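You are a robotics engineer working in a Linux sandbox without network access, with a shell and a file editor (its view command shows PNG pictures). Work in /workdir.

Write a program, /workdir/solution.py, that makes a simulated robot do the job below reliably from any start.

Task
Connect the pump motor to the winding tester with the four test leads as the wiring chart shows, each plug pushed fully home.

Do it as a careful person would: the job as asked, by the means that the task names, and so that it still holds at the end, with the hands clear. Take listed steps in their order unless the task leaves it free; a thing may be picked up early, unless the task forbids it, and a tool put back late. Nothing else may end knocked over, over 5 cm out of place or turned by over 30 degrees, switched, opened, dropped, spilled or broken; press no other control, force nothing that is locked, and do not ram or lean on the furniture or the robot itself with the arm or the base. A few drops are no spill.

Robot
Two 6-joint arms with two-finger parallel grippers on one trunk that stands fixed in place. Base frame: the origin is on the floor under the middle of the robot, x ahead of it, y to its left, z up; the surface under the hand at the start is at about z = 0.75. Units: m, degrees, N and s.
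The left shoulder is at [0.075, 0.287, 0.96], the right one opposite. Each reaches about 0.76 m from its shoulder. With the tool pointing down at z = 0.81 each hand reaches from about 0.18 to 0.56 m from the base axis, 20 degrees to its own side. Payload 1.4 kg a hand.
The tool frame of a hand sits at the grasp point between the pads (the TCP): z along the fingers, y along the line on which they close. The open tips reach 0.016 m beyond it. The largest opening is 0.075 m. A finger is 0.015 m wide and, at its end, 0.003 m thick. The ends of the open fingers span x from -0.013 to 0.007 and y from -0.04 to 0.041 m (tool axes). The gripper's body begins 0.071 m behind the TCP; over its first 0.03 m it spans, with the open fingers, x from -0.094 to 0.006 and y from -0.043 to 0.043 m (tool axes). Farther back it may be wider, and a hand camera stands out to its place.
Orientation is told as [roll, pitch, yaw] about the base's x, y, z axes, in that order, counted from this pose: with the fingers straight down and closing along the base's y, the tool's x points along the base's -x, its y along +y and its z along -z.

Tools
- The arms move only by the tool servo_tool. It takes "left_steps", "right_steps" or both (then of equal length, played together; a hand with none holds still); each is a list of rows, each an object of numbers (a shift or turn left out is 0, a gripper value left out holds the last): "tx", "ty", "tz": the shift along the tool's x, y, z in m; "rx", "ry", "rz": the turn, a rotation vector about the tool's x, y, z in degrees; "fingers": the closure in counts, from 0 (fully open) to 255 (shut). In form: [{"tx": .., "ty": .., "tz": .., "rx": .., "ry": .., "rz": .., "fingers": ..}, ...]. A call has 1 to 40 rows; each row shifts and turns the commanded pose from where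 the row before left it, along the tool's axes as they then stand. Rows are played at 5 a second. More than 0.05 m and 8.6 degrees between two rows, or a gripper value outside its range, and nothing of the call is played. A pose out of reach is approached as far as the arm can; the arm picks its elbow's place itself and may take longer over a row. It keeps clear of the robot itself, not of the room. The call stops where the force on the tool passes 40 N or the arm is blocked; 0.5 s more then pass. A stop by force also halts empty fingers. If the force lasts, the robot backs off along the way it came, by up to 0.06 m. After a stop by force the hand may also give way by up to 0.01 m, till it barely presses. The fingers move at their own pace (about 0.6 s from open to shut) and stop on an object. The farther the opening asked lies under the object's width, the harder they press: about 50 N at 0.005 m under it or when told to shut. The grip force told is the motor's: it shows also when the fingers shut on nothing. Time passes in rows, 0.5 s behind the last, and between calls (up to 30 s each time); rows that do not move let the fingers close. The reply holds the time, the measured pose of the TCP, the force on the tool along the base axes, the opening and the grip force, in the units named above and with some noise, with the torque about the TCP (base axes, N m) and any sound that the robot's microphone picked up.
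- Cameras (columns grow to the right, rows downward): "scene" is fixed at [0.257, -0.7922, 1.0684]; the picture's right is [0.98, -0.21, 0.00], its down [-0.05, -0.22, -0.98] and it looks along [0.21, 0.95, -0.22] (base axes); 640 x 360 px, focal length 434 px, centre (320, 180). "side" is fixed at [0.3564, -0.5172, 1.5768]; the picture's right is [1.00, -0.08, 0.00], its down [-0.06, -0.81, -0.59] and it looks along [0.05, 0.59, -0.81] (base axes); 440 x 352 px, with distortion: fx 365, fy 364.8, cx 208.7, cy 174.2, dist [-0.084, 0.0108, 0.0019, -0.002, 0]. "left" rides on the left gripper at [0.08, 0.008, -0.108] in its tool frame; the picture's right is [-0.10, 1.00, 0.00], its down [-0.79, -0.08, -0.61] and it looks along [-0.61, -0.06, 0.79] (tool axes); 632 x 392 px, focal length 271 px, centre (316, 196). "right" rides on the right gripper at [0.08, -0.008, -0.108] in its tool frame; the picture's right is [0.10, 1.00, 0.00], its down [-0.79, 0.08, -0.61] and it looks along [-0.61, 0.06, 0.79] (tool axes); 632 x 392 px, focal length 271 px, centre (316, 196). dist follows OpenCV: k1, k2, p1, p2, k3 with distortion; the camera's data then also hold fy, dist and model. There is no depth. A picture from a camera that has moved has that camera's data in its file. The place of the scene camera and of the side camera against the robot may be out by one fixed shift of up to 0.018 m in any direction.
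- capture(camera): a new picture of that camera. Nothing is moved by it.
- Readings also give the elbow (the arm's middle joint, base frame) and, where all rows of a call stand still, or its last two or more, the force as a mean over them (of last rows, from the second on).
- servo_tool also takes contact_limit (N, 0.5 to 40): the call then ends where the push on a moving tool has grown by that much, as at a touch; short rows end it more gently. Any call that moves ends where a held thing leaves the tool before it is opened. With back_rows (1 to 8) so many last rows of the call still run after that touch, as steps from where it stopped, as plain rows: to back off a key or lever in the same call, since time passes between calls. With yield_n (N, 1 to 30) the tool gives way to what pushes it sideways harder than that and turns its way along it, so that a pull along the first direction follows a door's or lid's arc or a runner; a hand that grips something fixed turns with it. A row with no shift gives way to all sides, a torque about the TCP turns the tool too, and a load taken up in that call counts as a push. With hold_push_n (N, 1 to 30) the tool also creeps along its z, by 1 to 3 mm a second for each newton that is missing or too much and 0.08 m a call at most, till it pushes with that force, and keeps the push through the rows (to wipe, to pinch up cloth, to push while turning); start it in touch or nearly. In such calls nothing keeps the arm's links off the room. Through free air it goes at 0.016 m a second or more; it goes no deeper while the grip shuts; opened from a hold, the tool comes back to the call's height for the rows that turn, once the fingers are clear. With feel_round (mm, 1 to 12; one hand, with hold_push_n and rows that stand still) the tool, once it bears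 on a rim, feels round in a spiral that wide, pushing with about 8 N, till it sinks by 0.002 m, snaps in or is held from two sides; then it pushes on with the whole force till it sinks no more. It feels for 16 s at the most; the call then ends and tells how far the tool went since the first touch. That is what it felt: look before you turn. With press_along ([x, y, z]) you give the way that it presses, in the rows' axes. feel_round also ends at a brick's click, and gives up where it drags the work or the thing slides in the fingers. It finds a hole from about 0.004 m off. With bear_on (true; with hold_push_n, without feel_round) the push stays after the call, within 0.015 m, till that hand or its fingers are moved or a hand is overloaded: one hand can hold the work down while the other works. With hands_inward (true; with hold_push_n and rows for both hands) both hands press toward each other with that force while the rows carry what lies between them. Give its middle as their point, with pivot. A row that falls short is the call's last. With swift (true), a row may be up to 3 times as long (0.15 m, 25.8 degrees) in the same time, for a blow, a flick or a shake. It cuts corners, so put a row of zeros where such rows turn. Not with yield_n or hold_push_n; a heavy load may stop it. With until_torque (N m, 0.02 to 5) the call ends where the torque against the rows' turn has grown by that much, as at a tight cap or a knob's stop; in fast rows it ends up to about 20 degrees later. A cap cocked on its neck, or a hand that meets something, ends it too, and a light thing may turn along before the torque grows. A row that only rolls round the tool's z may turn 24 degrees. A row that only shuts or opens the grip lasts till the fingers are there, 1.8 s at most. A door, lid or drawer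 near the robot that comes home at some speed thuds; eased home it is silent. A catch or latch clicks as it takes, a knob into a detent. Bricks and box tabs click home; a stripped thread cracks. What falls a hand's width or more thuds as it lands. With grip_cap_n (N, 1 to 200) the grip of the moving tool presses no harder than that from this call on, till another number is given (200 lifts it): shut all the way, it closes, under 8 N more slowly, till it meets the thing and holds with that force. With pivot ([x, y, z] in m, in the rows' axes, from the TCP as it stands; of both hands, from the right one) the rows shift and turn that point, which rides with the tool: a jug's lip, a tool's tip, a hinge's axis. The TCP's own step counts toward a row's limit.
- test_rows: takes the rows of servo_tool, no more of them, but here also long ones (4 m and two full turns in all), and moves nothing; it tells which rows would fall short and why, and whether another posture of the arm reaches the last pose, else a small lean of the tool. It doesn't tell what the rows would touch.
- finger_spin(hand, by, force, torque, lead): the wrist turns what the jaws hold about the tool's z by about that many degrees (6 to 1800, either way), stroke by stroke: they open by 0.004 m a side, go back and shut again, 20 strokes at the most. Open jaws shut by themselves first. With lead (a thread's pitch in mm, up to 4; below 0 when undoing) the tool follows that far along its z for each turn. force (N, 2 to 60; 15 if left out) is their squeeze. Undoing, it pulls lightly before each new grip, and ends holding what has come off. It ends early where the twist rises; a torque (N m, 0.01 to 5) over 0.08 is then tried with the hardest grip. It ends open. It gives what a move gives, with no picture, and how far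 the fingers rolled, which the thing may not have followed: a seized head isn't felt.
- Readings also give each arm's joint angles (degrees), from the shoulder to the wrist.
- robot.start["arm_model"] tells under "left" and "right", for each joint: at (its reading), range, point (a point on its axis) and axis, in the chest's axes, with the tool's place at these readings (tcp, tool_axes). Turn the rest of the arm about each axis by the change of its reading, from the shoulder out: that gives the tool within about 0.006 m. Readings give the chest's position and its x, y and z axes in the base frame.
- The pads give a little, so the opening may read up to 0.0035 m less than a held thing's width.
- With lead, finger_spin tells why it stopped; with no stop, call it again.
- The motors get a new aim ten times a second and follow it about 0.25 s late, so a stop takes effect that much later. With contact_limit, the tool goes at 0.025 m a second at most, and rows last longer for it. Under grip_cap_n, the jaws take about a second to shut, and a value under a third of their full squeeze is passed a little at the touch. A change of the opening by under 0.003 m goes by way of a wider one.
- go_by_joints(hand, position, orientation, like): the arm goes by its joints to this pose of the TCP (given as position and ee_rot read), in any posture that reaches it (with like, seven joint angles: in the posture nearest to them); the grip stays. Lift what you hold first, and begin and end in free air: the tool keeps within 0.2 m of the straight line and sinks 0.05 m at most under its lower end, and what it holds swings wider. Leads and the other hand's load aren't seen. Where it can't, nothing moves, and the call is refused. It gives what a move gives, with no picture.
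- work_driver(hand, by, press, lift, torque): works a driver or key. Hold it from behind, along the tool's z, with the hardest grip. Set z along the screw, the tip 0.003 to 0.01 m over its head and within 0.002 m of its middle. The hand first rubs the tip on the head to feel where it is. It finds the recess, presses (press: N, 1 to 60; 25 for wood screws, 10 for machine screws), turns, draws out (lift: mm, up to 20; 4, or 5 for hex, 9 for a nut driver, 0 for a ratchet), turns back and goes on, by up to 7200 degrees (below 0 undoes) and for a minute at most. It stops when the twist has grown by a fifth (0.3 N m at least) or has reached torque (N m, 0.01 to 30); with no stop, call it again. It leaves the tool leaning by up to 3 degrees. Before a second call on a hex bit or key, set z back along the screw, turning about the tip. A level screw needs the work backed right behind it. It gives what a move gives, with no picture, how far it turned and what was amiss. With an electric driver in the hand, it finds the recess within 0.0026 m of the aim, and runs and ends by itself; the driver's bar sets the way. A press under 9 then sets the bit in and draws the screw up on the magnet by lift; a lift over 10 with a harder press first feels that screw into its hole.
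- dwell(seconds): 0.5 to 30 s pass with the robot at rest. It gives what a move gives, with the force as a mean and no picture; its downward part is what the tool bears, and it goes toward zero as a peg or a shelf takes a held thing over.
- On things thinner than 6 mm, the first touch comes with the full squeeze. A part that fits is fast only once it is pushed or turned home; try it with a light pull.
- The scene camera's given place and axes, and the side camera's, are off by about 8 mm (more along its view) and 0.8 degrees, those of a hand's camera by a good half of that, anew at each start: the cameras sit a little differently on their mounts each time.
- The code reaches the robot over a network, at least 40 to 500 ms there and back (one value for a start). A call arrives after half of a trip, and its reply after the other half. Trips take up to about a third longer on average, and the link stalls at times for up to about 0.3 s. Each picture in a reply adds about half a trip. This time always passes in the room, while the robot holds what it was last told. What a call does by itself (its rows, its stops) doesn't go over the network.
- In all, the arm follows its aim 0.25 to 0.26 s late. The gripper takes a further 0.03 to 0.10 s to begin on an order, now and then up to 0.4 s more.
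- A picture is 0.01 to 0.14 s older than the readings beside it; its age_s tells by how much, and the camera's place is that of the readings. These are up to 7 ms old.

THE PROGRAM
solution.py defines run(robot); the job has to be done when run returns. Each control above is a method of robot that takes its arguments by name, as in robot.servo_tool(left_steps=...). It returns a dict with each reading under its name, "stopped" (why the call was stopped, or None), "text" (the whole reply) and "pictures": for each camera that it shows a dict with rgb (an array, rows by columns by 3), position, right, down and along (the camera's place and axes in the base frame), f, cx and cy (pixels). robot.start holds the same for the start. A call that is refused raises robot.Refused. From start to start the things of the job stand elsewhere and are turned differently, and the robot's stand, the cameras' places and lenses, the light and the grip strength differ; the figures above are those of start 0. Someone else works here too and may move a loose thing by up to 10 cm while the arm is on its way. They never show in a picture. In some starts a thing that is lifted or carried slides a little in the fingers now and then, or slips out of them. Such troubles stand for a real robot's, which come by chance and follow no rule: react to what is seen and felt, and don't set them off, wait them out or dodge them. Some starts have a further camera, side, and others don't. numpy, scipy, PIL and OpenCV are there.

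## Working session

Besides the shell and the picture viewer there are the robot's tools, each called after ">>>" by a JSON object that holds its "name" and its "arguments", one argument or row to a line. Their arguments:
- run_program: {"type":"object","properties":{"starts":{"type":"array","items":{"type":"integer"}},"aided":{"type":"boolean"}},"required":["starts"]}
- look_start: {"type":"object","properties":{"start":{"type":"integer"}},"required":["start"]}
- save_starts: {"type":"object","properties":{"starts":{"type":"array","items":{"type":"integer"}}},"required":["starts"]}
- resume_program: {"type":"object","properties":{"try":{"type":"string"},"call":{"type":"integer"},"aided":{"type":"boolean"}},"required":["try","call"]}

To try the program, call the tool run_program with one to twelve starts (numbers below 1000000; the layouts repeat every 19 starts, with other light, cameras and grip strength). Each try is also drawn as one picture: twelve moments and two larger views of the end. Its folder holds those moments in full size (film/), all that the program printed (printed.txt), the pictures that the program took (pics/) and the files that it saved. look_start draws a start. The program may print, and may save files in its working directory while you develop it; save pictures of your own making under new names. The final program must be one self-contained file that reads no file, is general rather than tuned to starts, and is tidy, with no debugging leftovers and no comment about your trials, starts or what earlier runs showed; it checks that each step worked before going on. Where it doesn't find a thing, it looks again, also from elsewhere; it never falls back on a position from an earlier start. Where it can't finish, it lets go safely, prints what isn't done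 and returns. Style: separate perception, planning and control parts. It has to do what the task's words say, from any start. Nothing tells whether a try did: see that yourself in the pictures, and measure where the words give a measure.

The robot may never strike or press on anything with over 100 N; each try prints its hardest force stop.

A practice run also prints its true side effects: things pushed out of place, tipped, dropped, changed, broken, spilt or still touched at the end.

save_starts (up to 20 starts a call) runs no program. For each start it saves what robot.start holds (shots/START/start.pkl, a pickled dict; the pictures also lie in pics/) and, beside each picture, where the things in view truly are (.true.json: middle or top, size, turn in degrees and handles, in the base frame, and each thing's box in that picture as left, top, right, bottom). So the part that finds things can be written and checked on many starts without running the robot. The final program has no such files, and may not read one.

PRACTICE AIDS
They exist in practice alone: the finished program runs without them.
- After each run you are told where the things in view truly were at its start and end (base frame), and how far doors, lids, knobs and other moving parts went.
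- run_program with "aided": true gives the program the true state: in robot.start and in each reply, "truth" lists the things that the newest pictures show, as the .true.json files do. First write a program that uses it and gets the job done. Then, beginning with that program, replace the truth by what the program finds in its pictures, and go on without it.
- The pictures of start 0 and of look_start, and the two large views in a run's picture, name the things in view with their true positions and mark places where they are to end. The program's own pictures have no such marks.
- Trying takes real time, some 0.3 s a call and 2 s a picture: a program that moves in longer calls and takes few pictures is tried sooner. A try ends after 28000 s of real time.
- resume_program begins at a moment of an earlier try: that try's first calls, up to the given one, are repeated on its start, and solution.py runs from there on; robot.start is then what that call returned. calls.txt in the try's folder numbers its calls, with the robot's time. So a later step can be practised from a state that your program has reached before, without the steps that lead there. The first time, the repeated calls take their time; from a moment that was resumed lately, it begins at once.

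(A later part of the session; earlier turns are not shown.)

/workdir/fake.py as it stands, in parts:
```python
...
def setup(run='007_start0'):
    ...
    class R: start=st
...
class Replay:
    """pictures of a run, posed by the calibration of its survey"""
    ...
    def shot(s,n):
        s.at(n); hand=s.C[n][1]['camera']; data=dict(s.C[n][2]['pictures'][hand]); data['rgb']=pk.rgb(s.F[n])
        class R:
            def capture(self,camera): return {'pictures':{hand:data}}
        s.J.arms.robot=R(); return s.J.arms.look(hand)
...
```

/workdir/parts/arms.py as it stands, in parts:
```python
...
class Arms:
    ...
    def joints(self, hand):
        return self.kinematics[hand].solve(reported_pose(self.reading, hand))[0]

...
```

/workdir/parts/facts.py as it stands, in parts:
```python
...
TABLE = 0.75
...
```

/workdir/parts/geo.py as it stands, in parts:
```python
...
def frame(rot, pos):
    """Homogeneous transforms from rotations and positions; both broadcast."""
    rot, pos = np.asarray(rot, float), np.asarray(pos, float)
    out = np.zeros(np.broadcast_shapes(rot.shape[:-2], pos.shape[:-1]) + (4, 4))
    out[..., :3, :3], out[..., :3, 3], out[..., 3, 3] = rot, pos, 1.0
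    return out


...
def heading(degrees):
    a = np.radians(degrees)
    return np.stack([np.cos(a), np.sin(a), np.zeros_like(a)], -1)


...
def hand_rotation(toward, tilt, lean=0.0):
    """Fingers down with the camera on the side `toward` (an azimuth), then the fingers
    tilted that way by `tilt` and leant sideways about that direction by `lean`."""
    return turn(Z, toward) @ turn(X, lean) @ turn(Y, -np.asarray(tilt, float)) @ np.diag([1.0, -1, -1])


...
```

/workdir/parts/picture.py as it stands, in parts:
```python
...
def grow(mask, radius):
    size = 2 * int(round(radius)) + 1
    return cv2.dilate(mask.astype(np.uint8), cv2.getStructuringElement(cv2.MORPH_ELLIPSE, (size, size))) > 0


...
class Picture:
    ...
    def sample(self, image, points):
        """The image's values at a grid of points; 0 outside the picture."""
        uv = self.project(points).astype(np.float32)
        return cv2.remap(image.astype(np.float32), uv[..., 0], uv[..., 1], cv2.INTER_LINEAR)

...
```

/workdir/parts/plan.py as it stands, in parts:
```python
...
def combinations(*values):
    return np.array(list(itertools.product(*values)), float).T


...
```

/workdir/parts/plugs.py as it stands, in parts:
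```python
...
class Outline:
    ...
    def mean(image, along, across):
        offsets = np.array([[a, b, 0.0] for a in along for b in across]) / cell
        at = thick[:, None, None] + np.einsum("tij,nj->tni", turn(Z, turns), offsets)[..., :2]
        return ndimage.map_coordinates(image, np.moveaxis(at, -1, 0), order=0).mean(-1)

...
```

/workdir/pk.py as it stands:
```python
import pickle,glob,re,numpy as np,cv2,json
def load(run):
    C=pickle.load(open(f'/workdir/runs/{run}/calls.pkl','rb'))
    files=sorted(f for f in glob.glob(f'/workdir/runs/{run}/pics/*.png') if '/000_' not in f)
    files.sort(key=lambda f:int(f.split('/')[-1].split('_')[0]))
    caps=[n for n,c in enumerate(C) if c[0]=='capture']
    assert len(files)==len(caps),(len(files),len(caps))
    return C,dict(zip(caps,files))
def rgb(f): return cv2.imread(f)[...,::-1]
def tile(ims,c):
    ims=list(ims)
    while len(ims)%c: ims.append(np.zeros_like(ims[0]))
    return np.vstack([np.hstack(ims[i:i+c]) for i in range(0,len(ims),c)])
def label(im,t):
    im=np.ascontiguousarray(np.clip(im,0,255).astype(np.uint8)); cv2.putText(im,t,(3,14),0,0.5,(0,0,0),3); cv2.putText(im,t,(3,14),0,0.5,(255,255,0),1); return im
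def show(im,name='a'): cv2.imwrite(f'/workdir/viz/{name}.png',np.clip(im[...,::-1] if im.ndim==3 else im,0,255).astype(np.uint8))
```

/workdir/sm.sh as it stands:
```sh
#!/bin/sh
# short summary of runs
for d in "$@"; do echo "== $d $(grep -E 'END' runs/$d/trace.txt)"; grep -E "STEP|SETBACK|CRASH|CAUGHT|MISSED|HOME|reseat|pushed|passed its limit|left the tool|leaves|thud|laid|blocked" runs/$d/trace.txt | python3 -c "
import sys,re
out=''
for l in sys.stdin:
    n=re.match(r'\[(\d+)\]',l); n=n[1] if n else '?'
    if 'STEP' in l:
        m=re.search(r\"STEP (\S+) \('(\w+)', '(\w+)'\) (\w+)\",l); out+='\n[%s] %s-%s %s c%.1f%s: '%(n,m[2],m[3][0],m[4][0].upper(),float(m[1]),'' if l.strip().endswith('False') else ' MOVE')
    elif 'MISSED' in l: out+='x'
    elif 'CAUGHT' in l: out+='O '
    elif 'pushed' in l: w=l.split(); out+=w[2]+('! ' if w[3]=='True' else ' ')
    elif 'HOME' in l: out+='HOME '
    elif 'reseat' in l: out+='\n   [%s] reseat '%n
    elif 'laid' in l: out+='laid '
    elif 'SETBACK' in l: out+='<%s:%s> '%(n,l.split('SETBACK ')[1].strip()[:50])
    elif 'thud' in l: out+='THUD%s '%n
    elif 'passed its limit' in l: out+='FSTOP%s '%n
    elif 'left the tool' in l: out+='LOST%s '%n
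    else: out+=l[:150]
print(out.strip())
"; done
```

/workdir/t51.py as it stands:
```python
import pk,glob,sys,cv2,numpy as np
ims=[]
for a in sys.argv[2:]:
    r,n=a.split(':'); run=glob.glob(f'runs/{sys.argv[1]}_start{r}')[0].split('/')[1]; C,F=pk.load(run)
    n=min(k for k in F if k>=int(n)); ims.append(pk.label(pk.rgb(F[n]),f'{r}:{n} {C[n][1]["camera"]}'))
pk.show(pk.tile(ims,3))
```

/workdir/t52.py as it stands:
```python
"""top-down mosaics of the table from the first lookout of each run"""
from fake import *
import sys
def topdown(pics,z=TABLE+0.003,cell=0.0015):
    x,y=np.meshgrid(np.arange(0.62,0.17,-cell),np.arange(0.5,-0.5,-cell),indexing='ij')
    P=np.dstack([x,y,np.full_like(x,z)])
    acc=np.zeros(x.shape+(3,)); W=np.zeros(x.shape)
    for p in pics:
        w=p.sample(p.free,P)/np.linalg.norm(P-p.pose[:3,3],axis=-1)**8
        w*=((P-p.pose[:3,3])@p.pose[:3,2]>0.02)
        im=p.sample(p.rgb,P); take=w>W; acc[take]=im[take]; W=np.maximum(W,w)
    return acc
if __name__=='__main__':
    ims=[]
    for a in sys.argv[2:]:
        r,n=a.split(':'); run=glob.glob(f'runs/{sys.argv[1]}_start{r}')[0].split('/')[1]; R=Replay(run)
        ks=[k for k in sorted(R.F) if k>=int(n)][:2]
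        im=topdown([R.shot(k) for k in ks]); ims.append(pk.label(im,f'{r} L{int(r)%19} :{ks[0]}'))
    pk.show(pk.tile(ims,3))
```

View /workdir/viz/b.png

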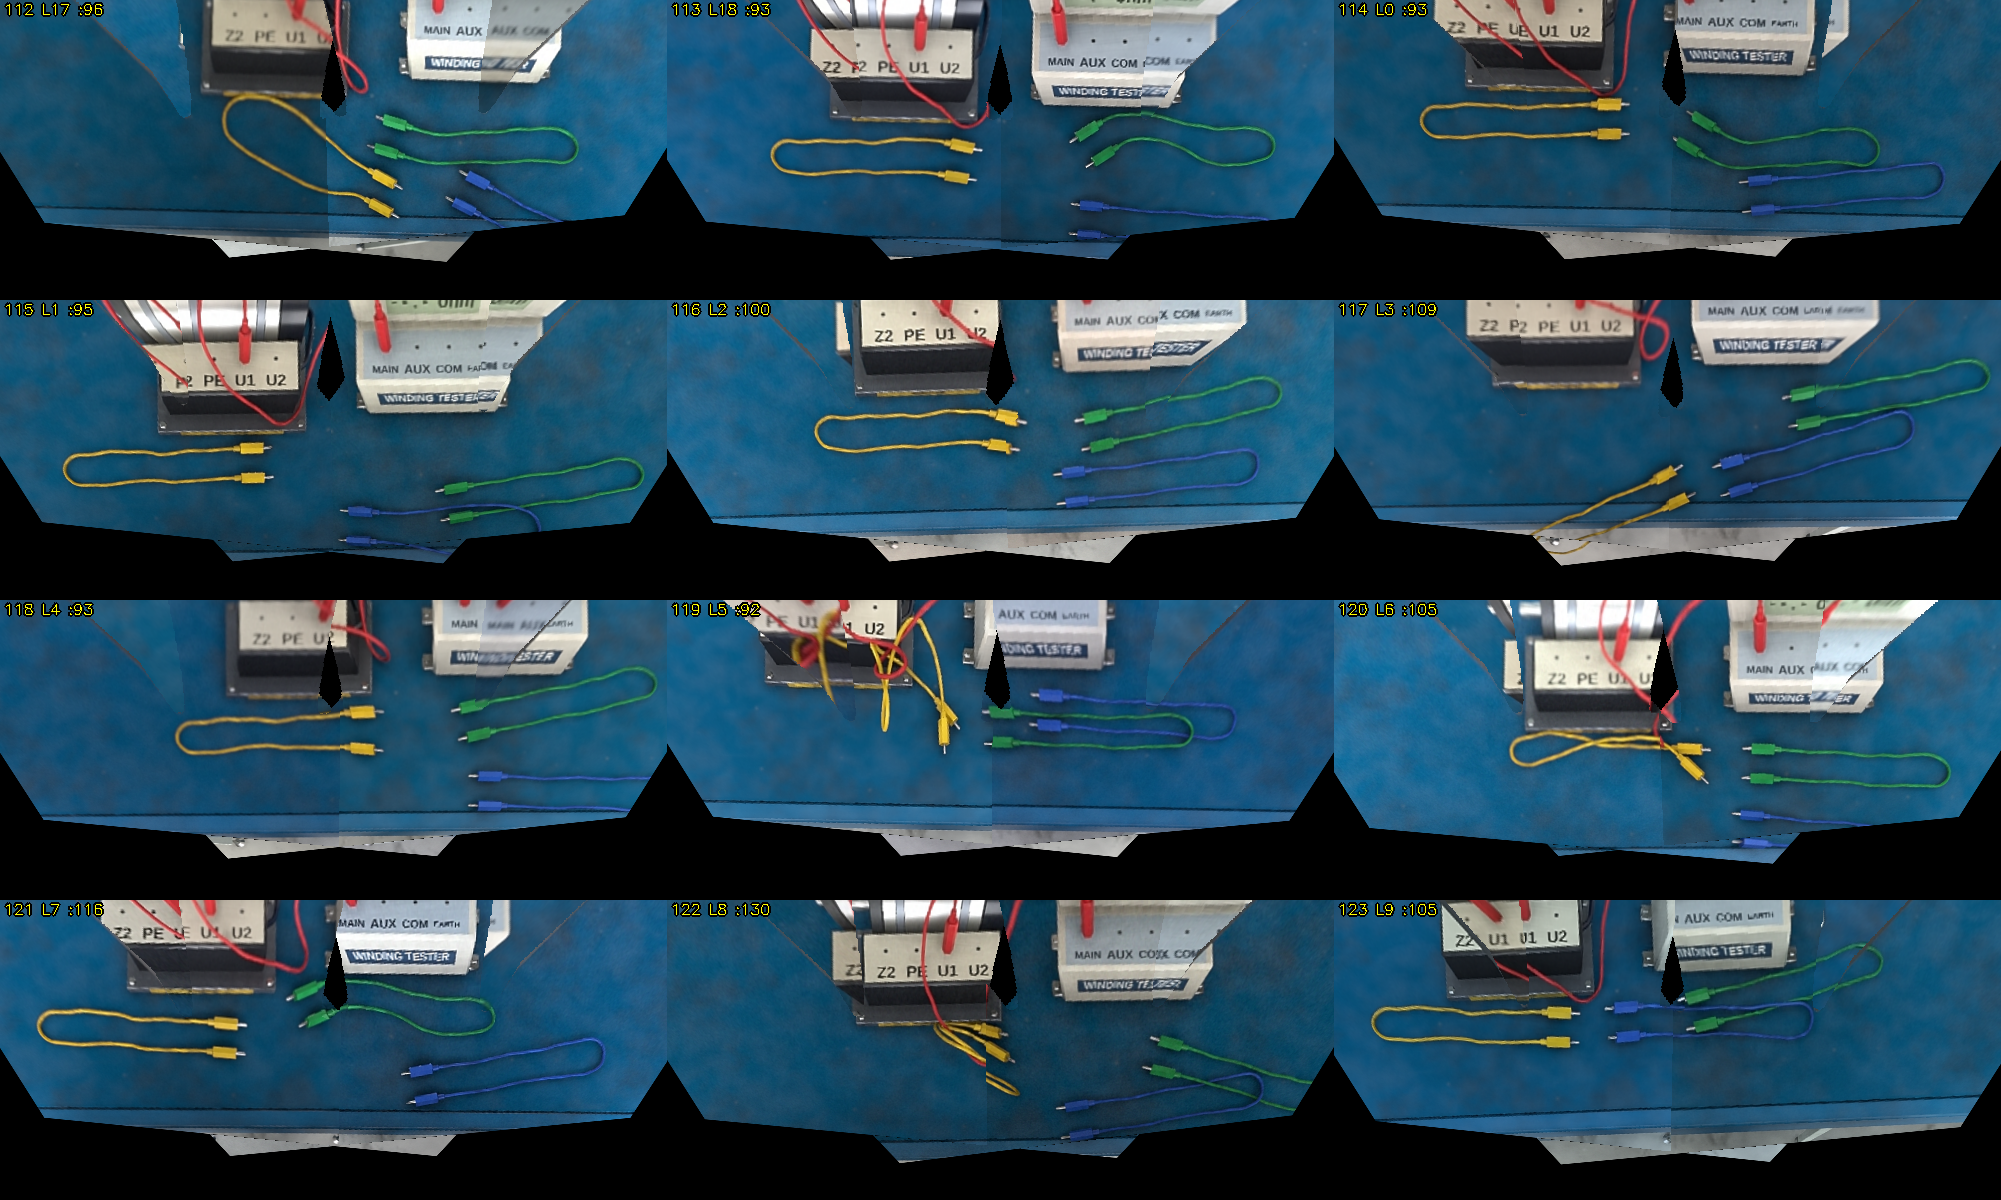

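View /workdir/viz/a.png

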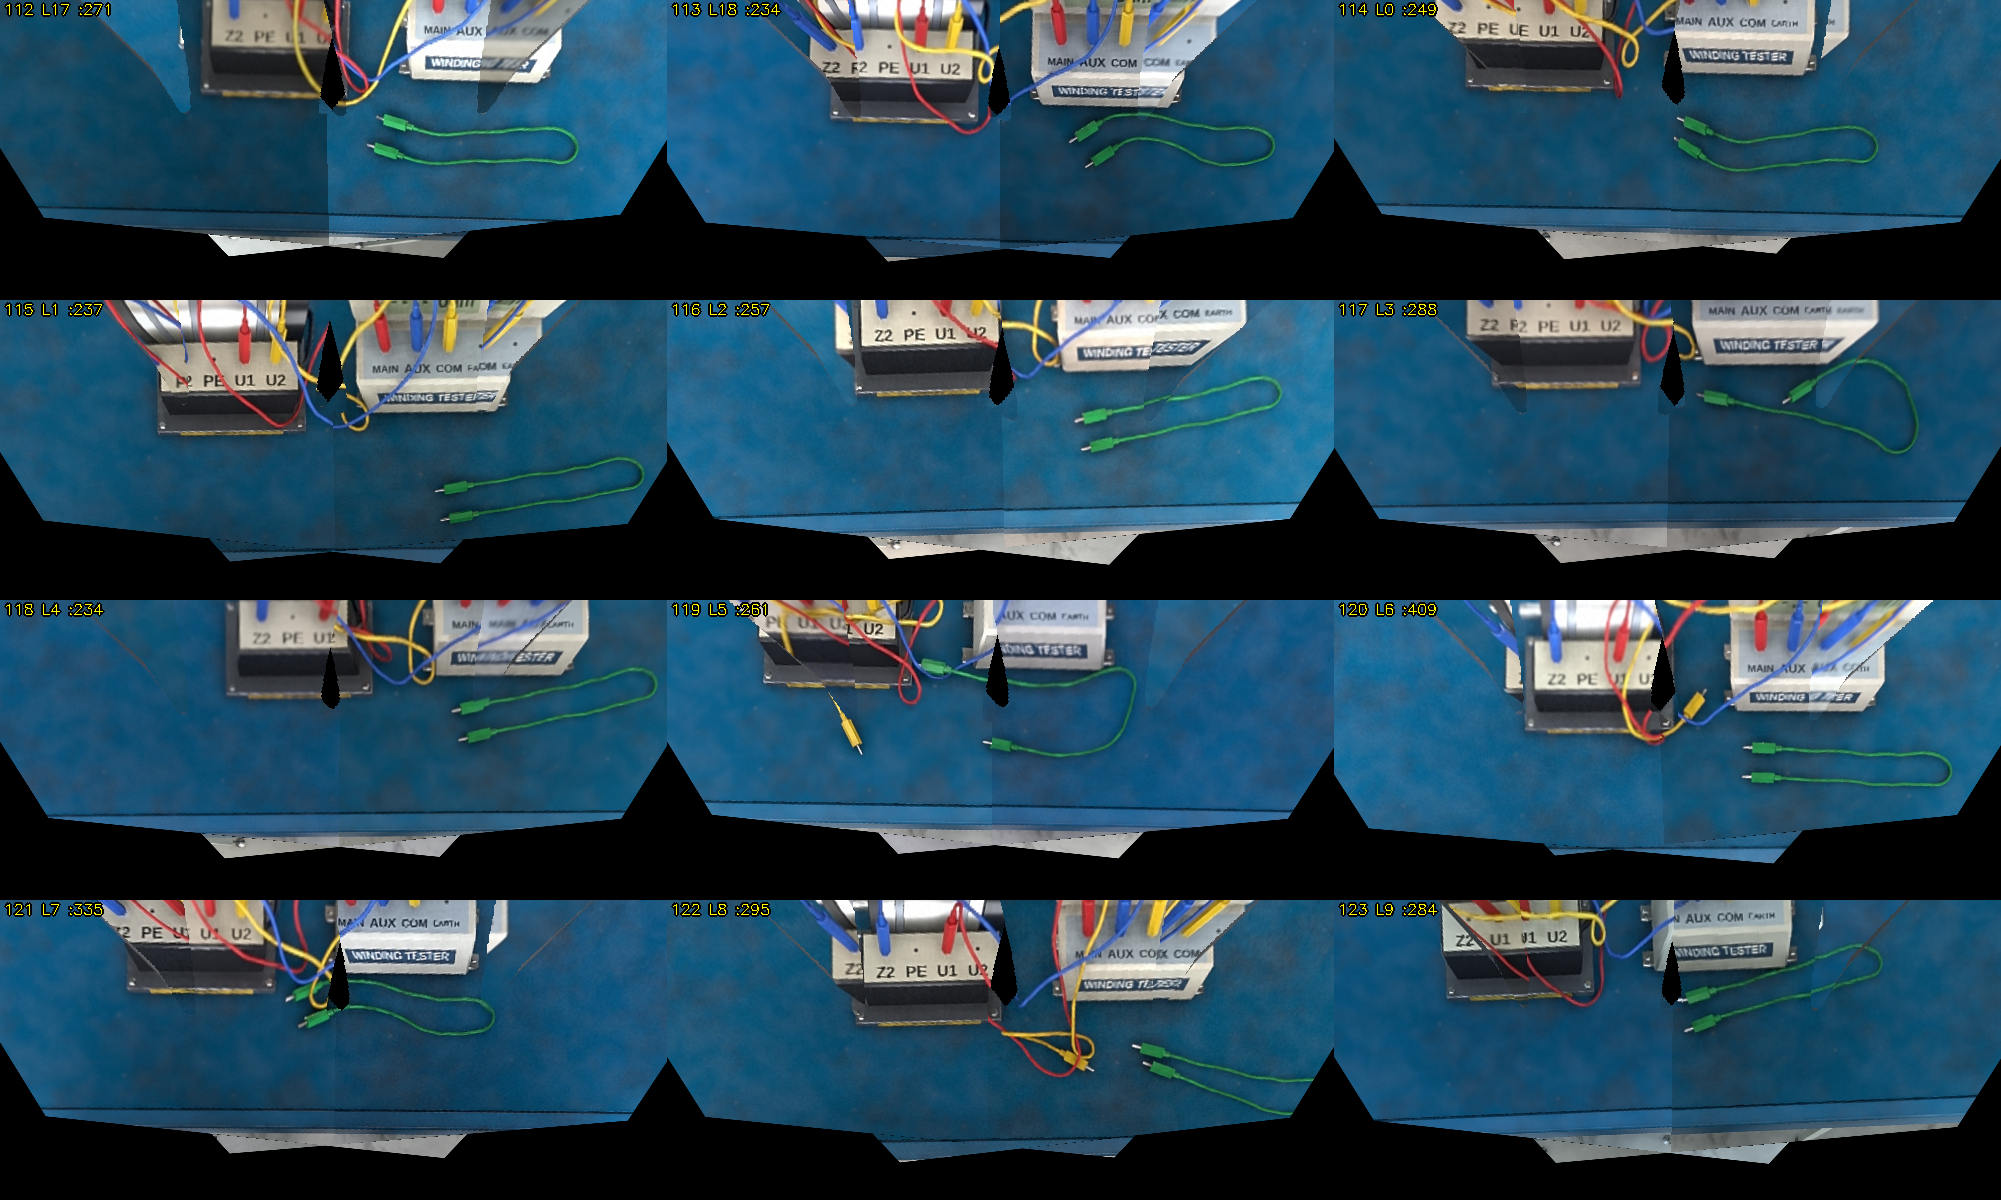

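```bash
cd /workdir && python3 t52.py 012 105:22 106:22 107:22 108:22 109:22 110:22 111:22 100:22 103:22 && cp viz/a.png viz/b.png; python3 t51.py 013 112:21 115:22 119:21 119:22 120:21 122:21 122:22 123:22 117:22
```

```text
(no output)
```

View /workdir/viz/b.png

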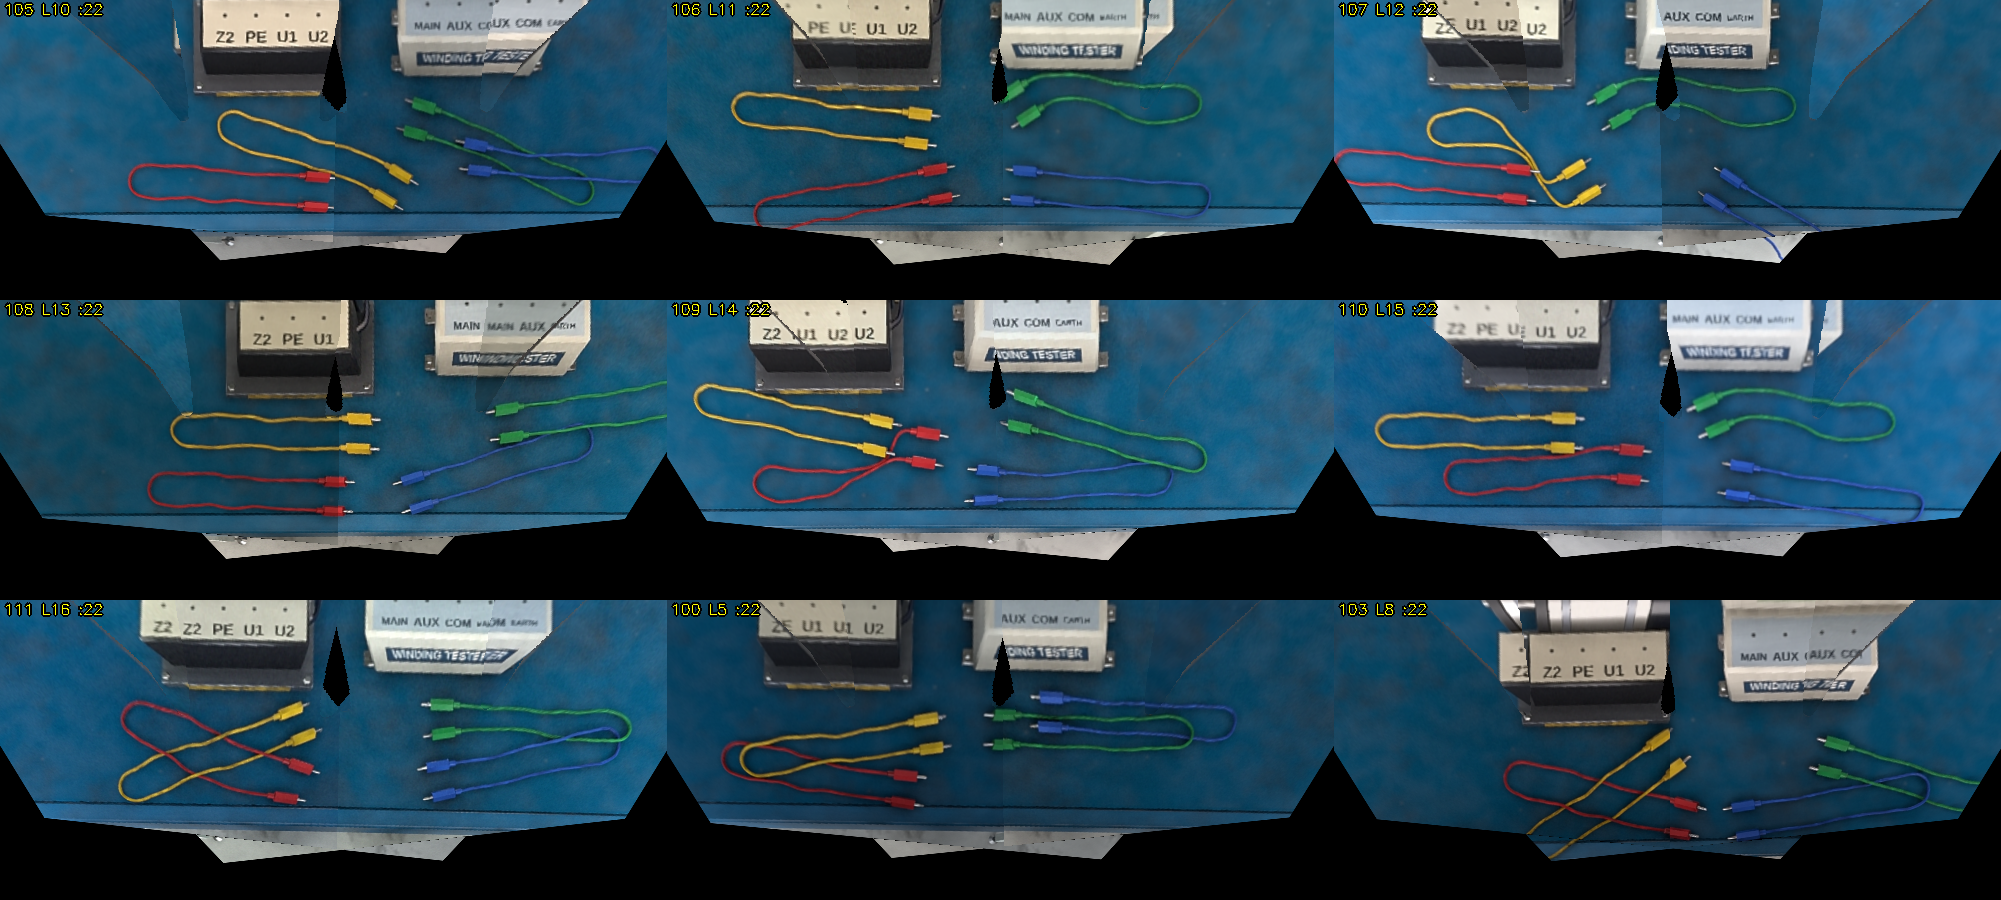

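View /workdir/viz/a.png

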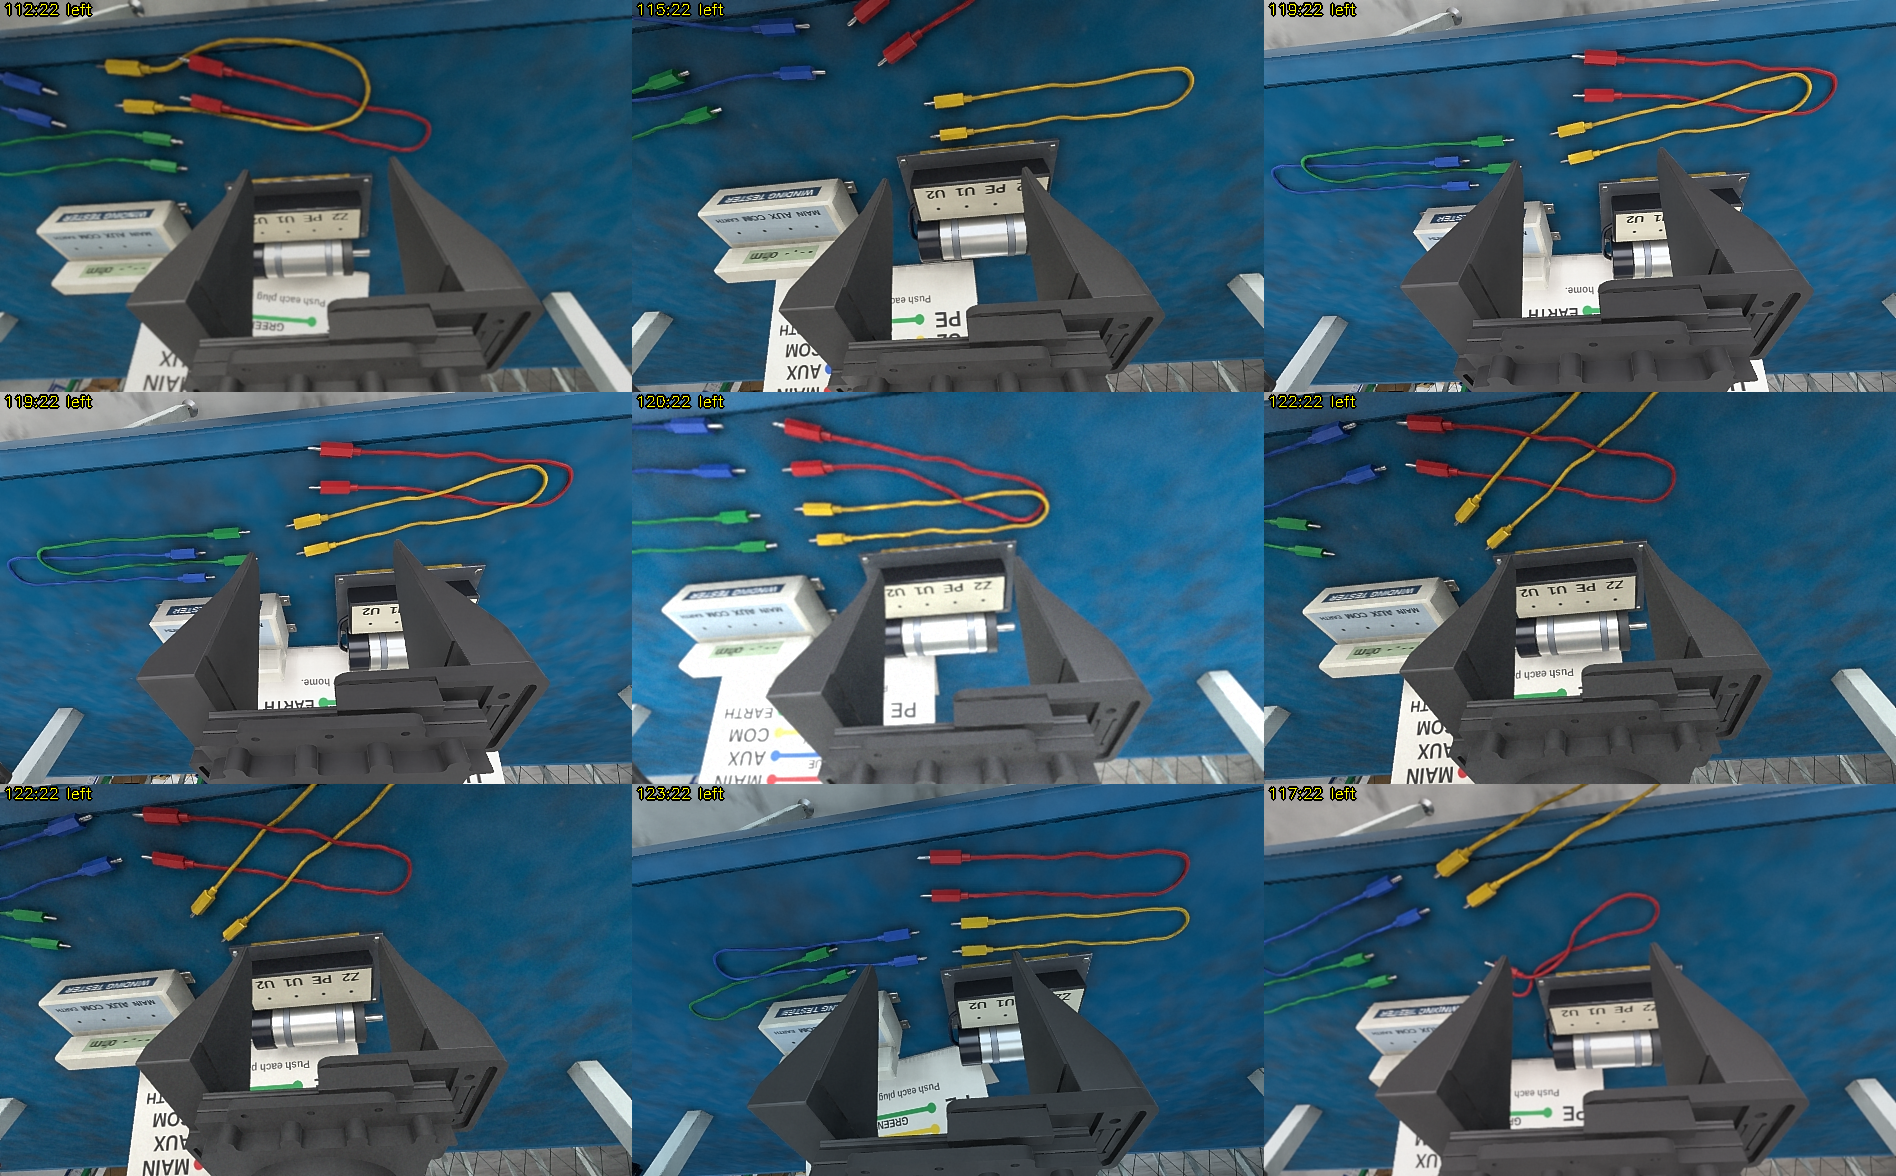

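```bash
cd /workdir && cat > t53.py <<'E'
from fake import *
def find_crossings(picture):
    """For each pair of colours, places (x, y) where the first one covers a cable of the second."""
    cell = 0.001
    x, y = np.meshgrid(np.arange(0.2, 0.52, cell), np.arange(-0.55, 0.55, cell), indexing="ij")
    table = np.dstack([x, y, np.full_like(x, TABLE + 0.003)])
    masks = {colour: picture.sample(mask, table) for colour, mask in picture.masks.items()}
    runs = {colour: 0 for colour in masks}
    for degrees in range(0, 180, 10):
        kernel = np.zeros((41, 41), np.float32)
        kernel[tuple(np.round(20 + np.arange(9, 19)[:, None] * heading(degrees)[:2]).astype(int).T)] = 1
        for colour, mask in masks.items():
            sides = [cv2.filter2D(mask, -1, k / k.sum()) for k in (kernel, kernel[::-1, ::-1].copy())]
            runs[colour] = np.maximum(runs[colour], np.minimum(*sides))
    return {(a,b):(masks[a]>0.5)&(masks[b]<0.2)&(runs[b]>0.8) for a,b in itertools.permutations(masks,2)},picture.sample(picture.rgb,table),masks
if __name__=='__main__':
  ims=[]
  for run in sorted(glob.glob('runs/01[23]_start*'),key=lambda r:int(r.split('start')[1])%19):
    run=run.split('/')[1]; R=Replay(run); ks=[k for k in sorted(R.F) if k>=22][:2]; o=''
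    for k in ks:
        c,im,masks=find_crossings(R.shot(k))
        o+=' | '+' '.join(f'{a[0]}>{b[0]}:{m.sum()}({ndimage.label(grow(m,3))[1]})' for (a,b),m in c.items() if m.sum()>1)
        tot=np.any(list(c.values()),0)
        if tot.sum()>5 and (k==ks[0])==(np.argwhere(tot)[:,1].mean()>550):
            u,v=np.argwhere(tot).mean(0).astype(int); u=np.clip(u,50,269); v=np.clip(v,80,1019)
            a=im[u-50:u+50,v-80:v+80][::-1,::-1]; b=a.copy()*0.4
            for (p,q),m in c.items(): b[m[u-50:u+50,v-80:v+80][::-1,::-1]]={'r':(255,0,0),'y':(255,255,0),'g':(0,255,0),'b':(0,255,255)}[p[0]]
            ims.append(pk.label(cv2.resize(np.vstack([a,b]),None,fx=2,fy=2,interpolation=cv2.INTER_CUBIC),run[9:]+' L%d'%(int(run[9:])%19)))
    print(run[9:],'L%d'%(int(run[9:])%19),o)
  pk.show(pk.tile(ims,6))
E
python3 t53.py
```

```text
114 L0  |  | 
115 L1  |  | b>g:9(1)
116 L2  |  | 
117 L3  |  | 
118 L4  |  | 
100 L5  | y>r:6(1) g>b:16(1) | y>r:7(1) g>b:7(1)
119 L5  | y>r:14(1) g>b:18(1) | y>r:7(1) g>b:17(1)
120 L6  | r>y:13(4) | r>y:22(3) y>r:4(1)
101 L6  | r>y:11(2) | r>y:17(3) y>r:2(1)
121 L7  |  | 
102 L7  |  | 
103 L8  | r>y:27(2) y>r:27(2) | r>y:30(2) y>r:17(2) g>b:17(2) b>g:8(1)
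122 L8  | r>y:17(2) y>r:20(2) | r>y:23(2) y>r:20(2) g>b:17(2) b>g:9(1)
123 L9  |  | 
104 L9  |  | 
105 L10  | g>b:14(1) | g>b:6(1) b>g:5(1)
106 L11  |  | 
107 L12  |  | 
108 L13  |  | 
109 L14  | y>r:2(1) | 
110 L15  |  | y>r:2(1)
111 L16  | r>y:23(2) y>r:32(2) | r>y:15(2) y>r:31(2) g>b:7(1) b>g:8(1)
112 L17  | r>y:2(1) y>r:13(2) | y>r:10(1)
113 L18  |  | 
```

View /workdir/viz/a.png

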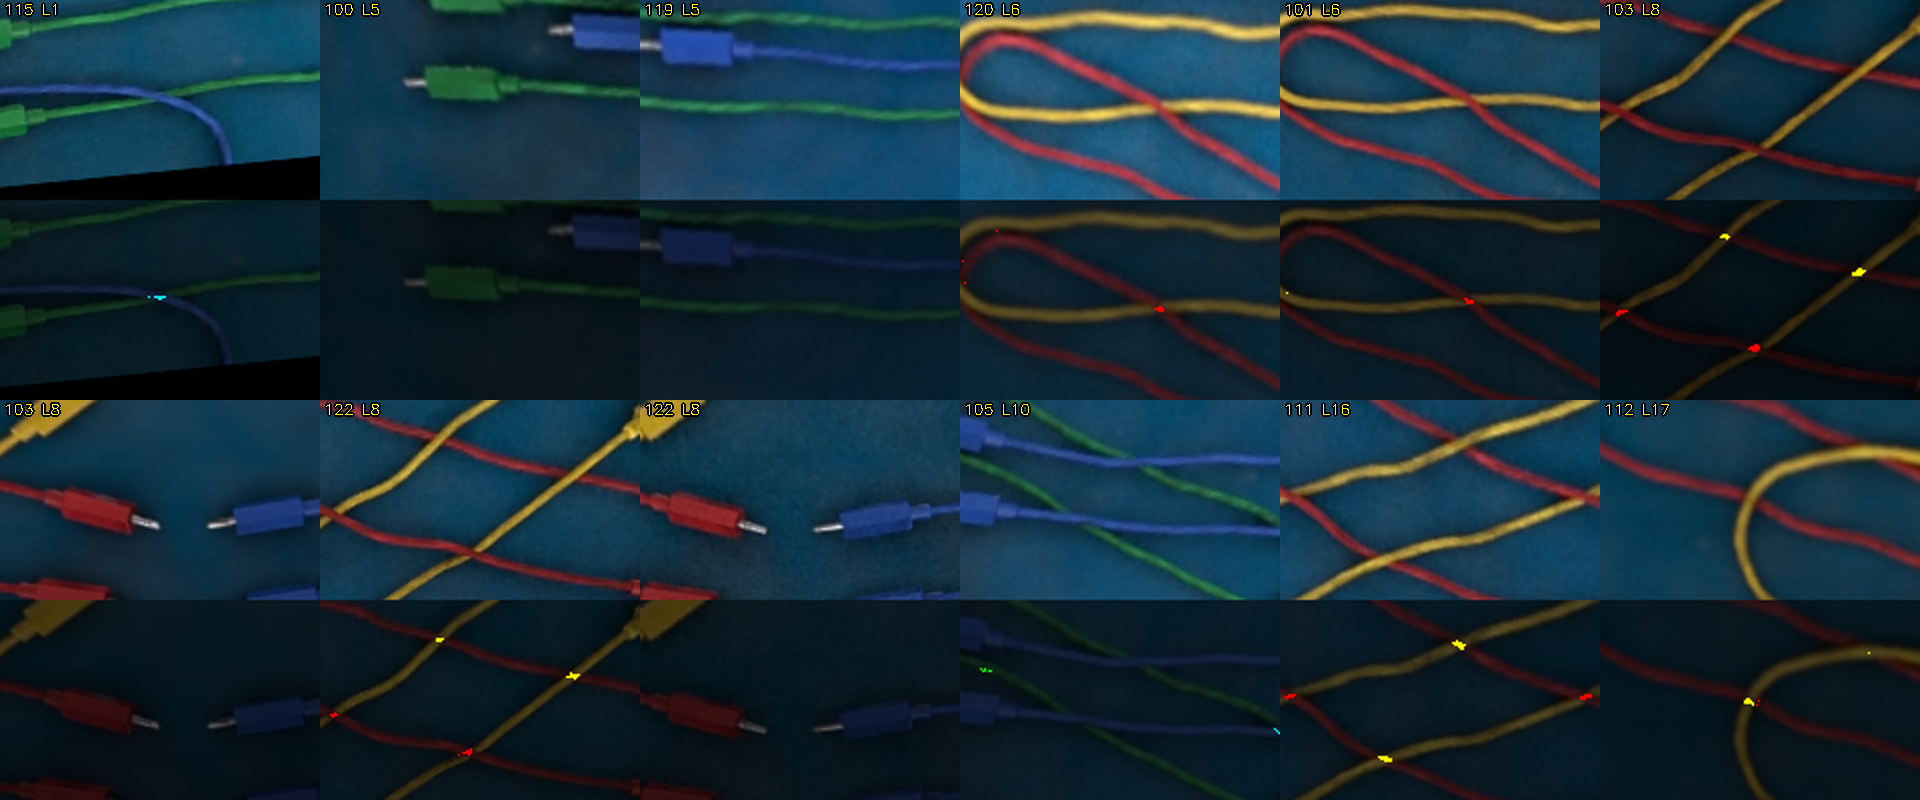

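```bash
cd /workdir && ./sm.sh 012_start111 012_start101 012_start103 012_start100 012_start105 | cut -c1-130; python3 - <<'E'
import pk,cv2,numpy as np
a=pk.rgb('shots/0/pics/000_scene.png'); b=pk.rgb('shots/0/pics/000_side.png')
import glob
c=pk.rgb(sorted(glob.glob('runs/012_start111/film/*'))[-1]); print(c.shape, glob.glob('runs/012_start111/film/*')[:3])
h=360
r=lambda im: cv2.resize(im,(int(im.shape[1]*h/im.shape[0]),h))
pk.show(np.hstack([r(a),r(b),r(c)]))
E
```

```text
== 012_start111 [180] END 818.0594 33.1597
[23] red-m L c0.0: xxxO 10 17! HOME 
[82] red-t L c3.0: O 10 17! HOME 
[118] yellow-m L c6.9 MOVE: <124:a finger came down on something> 
[129] yellow-m L c7.9 MOVE: <137:the hand fell short> laid 
[145] yellow-m L c0.0: O 10 17 23! HOME
== 012_start101 [209] END 778.9806 59.6505
[23] red-m R c1.6: O 10 17 23 28 <55:the plug is not home> 
   [61] reseat <61:the plug is out of its socket> 
[66] yellow-m L c0.5: xxO 10 17 23! HOME 
[124] red-m L c0.5: <130:a finger came down on something> 
[141] red-t L c1.0: <147:a finger came down on something> 
[158] red-t L c4.0: O 10 17 23! HOME
== 012_start103 [374] END 1735.2627 74.5622
[23] red-m L c0.9: <30:a finger came down on something> 
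[35] red-m L c1.9: <42:a finger came down on something> 
[47] red-t L c0.8: <54:a finger came down on something> 
[59] red-t L c1.3: <65:a finger came down on something> 
[70] yellow-m R c0.0: <76:a finger came down on something> 
[81] yellow-m R c1.0: <86:a finger came down on something> 
[91] red-m R c2.8: <105:the plug sits badly in the fingers> laid 
[114] red-m R c2.0: <129:the plug sits badly in the fingers> laid 
[138] red-t R c2.2: <143:a finger came down on something> 
[148] red-t R c3.7: <153:a finger came down on something> 
[158] yellow-m L c6.4: O 10 17 23! HOME 
[195] red-m R c2.0: xxxxxxO 10 17 23 28 HOME 
[282] red-t L c5.0: <287:a finger came down on something> 
[292] red-t L c6.0: <297:a finger came down on something> 
[302] red-t L c6.0: <307:a finger came down on something> 
[312] red-t R c4.1 MOVE: laid 
[327] red-t R c3.5 MOVE: laid 
[343] red-t R c3.3: O 10 17! HOME
== 012_start100 [128] END 456.5838 25.1572
[23] red-m L c0.0: O 10 17 23 28! [50]   servo ['left'] 10  t 61.9 [([0.5436, 0.2337, 0.8129], [-9.0, 1.2, 11.3], 0.0136)] stopped
[61] red-t L c3.0: O 10 17! HOME 
[97] yellow-m L c0.0: O 10 17! HOME
== 012_start105 [451] END 1478.4779 68.7212
[23] red-m L c2.4: <30:a finger came down on something> 
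[35] red-m L c2.4: <41:a finger came down on something> 
[46] red-t L c1.4: <52:a finger came down on something> 
[57] red-t L c3.9: <63:a finger came down on something> 
[68] yellow-m L c0.0: <75:a finger came down on something> 
[80] yellow-m L c1.0: <86:a finger came down on something> 
[91] red-m L c3.9: <98:a finger came down on something> 
[103] red-m L c4.4: <111:a finger came down on something> 
[116] red-t L c3.4: <122:a finger came down on something> 
[127] red-t L c4.4: <133:a finger came down on something> 
[138] yellow-m R c1.6: O 10 17! HOME 
[171] red-m L c3.8 MOVE: laid 
[186] red-m R c2.8: O 10 17! HOME 
[221] red-t L c6.8 MOVE: laid 
[237] red-t L c3.7 MOVE: laid 
[252] red-t L c4.8 MOVE: laid 
[267] red-t L c3.6 MOVE: laid 
[282] red-t L c3.9 MOVE: laid 
[297] red-t L c3.8 MOVE: laid 
[312] red-t L c3.9 MOVE: laid 
[328] red-t L c3.8 MOVE: laid 
[343] red-t L c3.9 MOVE: laid 
[359] red-t L c3.8 MOVE: laid 
[374] red-t L c3.9 MOVE: laid 
[390] red-t L c3.6 MOVE: laid 
[406] red-t L c3.7 MOVE: laid 
[421] red-t R c4.2: O 10 17! HOME
(400, 640, 3) ['runs/012_start111/film/05_94s.png', 'runs/012_start111/film/09_206s.png', 'runs/012_start111/film/11_279s.png']
```

View /workdir/viz/a.png

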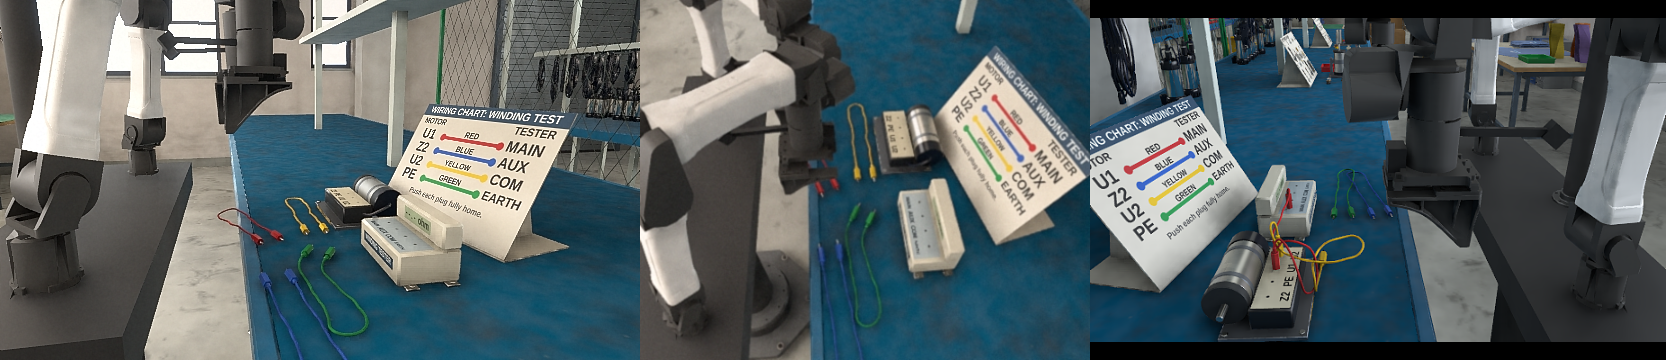

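```bash
cd /workdir && cat > t54.py <<'E'
from fake import *
J=setup('013_start122'); cal=J.calibration
print(cal.kinematics['left'].low,cal.kinematics['left'].high)
R0=hand_rotation(-90,33)
tw,tl,ln=combinations(range(-180,180,10),range(0,121,10),range(-40,41,10))
rots=hand_rotation(tw,tl,ln); ang=np.degrees(Rotation.from_matrix(rots@R0.T).magnitude())
for z in (0.9,1.0,1.1,1.2,1.3,1.38):
    o=''
    for y in (0.1,0.3,0.45,0.6,0.7,0.8):
        q,m=cal.joints('left',frame(rots,[0.36,y,z])); a=np.where(m>8,ang,999); i=a.argmin()
        o+=' | y%.2f %3d (%4d %3d %3d)'%(y,a[i],tw[i],tl[i],ln[i])
    print(z,o)
E
python3 t54.py; python3 - <<'E'
import pk,numpy as np
C,F=pk.load('013_start122')
for t in C[22][2]['truth']:
    if 'lead' in t['name'] or 'cable' in t['name']: print({k:v for k,v in t.items()})
print({t['name'] for t in C[22][2]['truth']})
E
```

```text
[-148.  -88.    2.  -88.    2. -118.] [173. 118. 175.  88. 178. 118.]
0.9  | y0.10   3 ( -90  30   0) | y0.30   3 ( -90  30   0) | y0.45   3 ( -90  30   0) | y0.60  23 ( -90  20  20) | y0.70  38 ( -70  10  20) | y0.80  58 ( -60  10  40)
1.0  | y0.10   3 ( -90  30   0) | y0.30  10 ( -80  30   0) | y0.45  19 ( -80  20  10) | y0.60  33 ( -80  10  20) | y0.70  45 ( -70  10  30) | y0.80  67 ( -40  20  40)
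1.1  | y0.10   6 ( -90  40   0) | y0.30  22 ( -80  30  20) | y0.45  35 ( -80  20  30) | y0.60  47 ( -80   0  30) | y0.70  58 ( -60  10  40) | y0.80  82 ( -10  70  40)
1.2  | y0.10  21 ( -90  40  20) | y0.30  41 ( -60  40  30) | y0.45  50 ( -60  30  40) | y0.60  64 ( -40  30  40) | y0.70  74 ( -20  60  40) | y0.80 122 ( -10 100 -40)
1.3  | y0.10  40 ( -90  60  30) | y0.30  50 ( -50  60  30) | y0.45  66 ( -30  70  30) | y0.60  75 ( -20  70  40) | y0.70 122 ( -20 110 -40) | y0.80 111 ( -10 110 -10)
1.38  | y0.10  55 ( -90  80  30) | y0.30  59 ( -50  80  30) | y0.45  70 ( -30  80  40) | y0.60  98 ( -20 100 -10) | y0.70 110 ( -20 110 -20) | y0.80 129 ( -10 110 -40)
{'name': 'red test lead', 'centre': [0.329, 0.122, 0.754], 'corners': [[0.271, 0.002, 0.756], [0.317, -0.012, 0.756], [0.377, 0.226, 0.752], [0.346, 0.237, 0.752]], 'top_z': 0.757}
{'name': 'blue test lead', 'centre': [0.31, -0.278, 0.753], 'corners': [[0.267, -0.151, 0.756], [0.314, -0.393, 0.756], [0.347, -0.391, 0.754], [0.31, -0.145, 0.757]], 'top_z': 0.757}
{'name': 'yellow test lead', 'centre': [0.296, 0.125, 0.753], 'corners': [[0.219, 0.213, 0.751], [0.348, 0.002, 0.758], [0.392, 0.03, 0.757], [0.244, 0.233, 0.752]], 'top_z': 0.758}
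{'name': 'green test lead', 'centre': [0.333, -0.406, 0.753], 'corners': [[0.284, -0.516, 0.752], [0.312, -0.524, 0.752], [0.39, -0.285, 0.756], [0.349, -0.272, 0.758]], 'top_z': 0.758}
{'blue test plug', 'red test lead', 'blue test lead', 'yellow test lead', 'green test lead', 'red test plug', 'yellow test plug', 'green test plug', 'wiring chart'}
```

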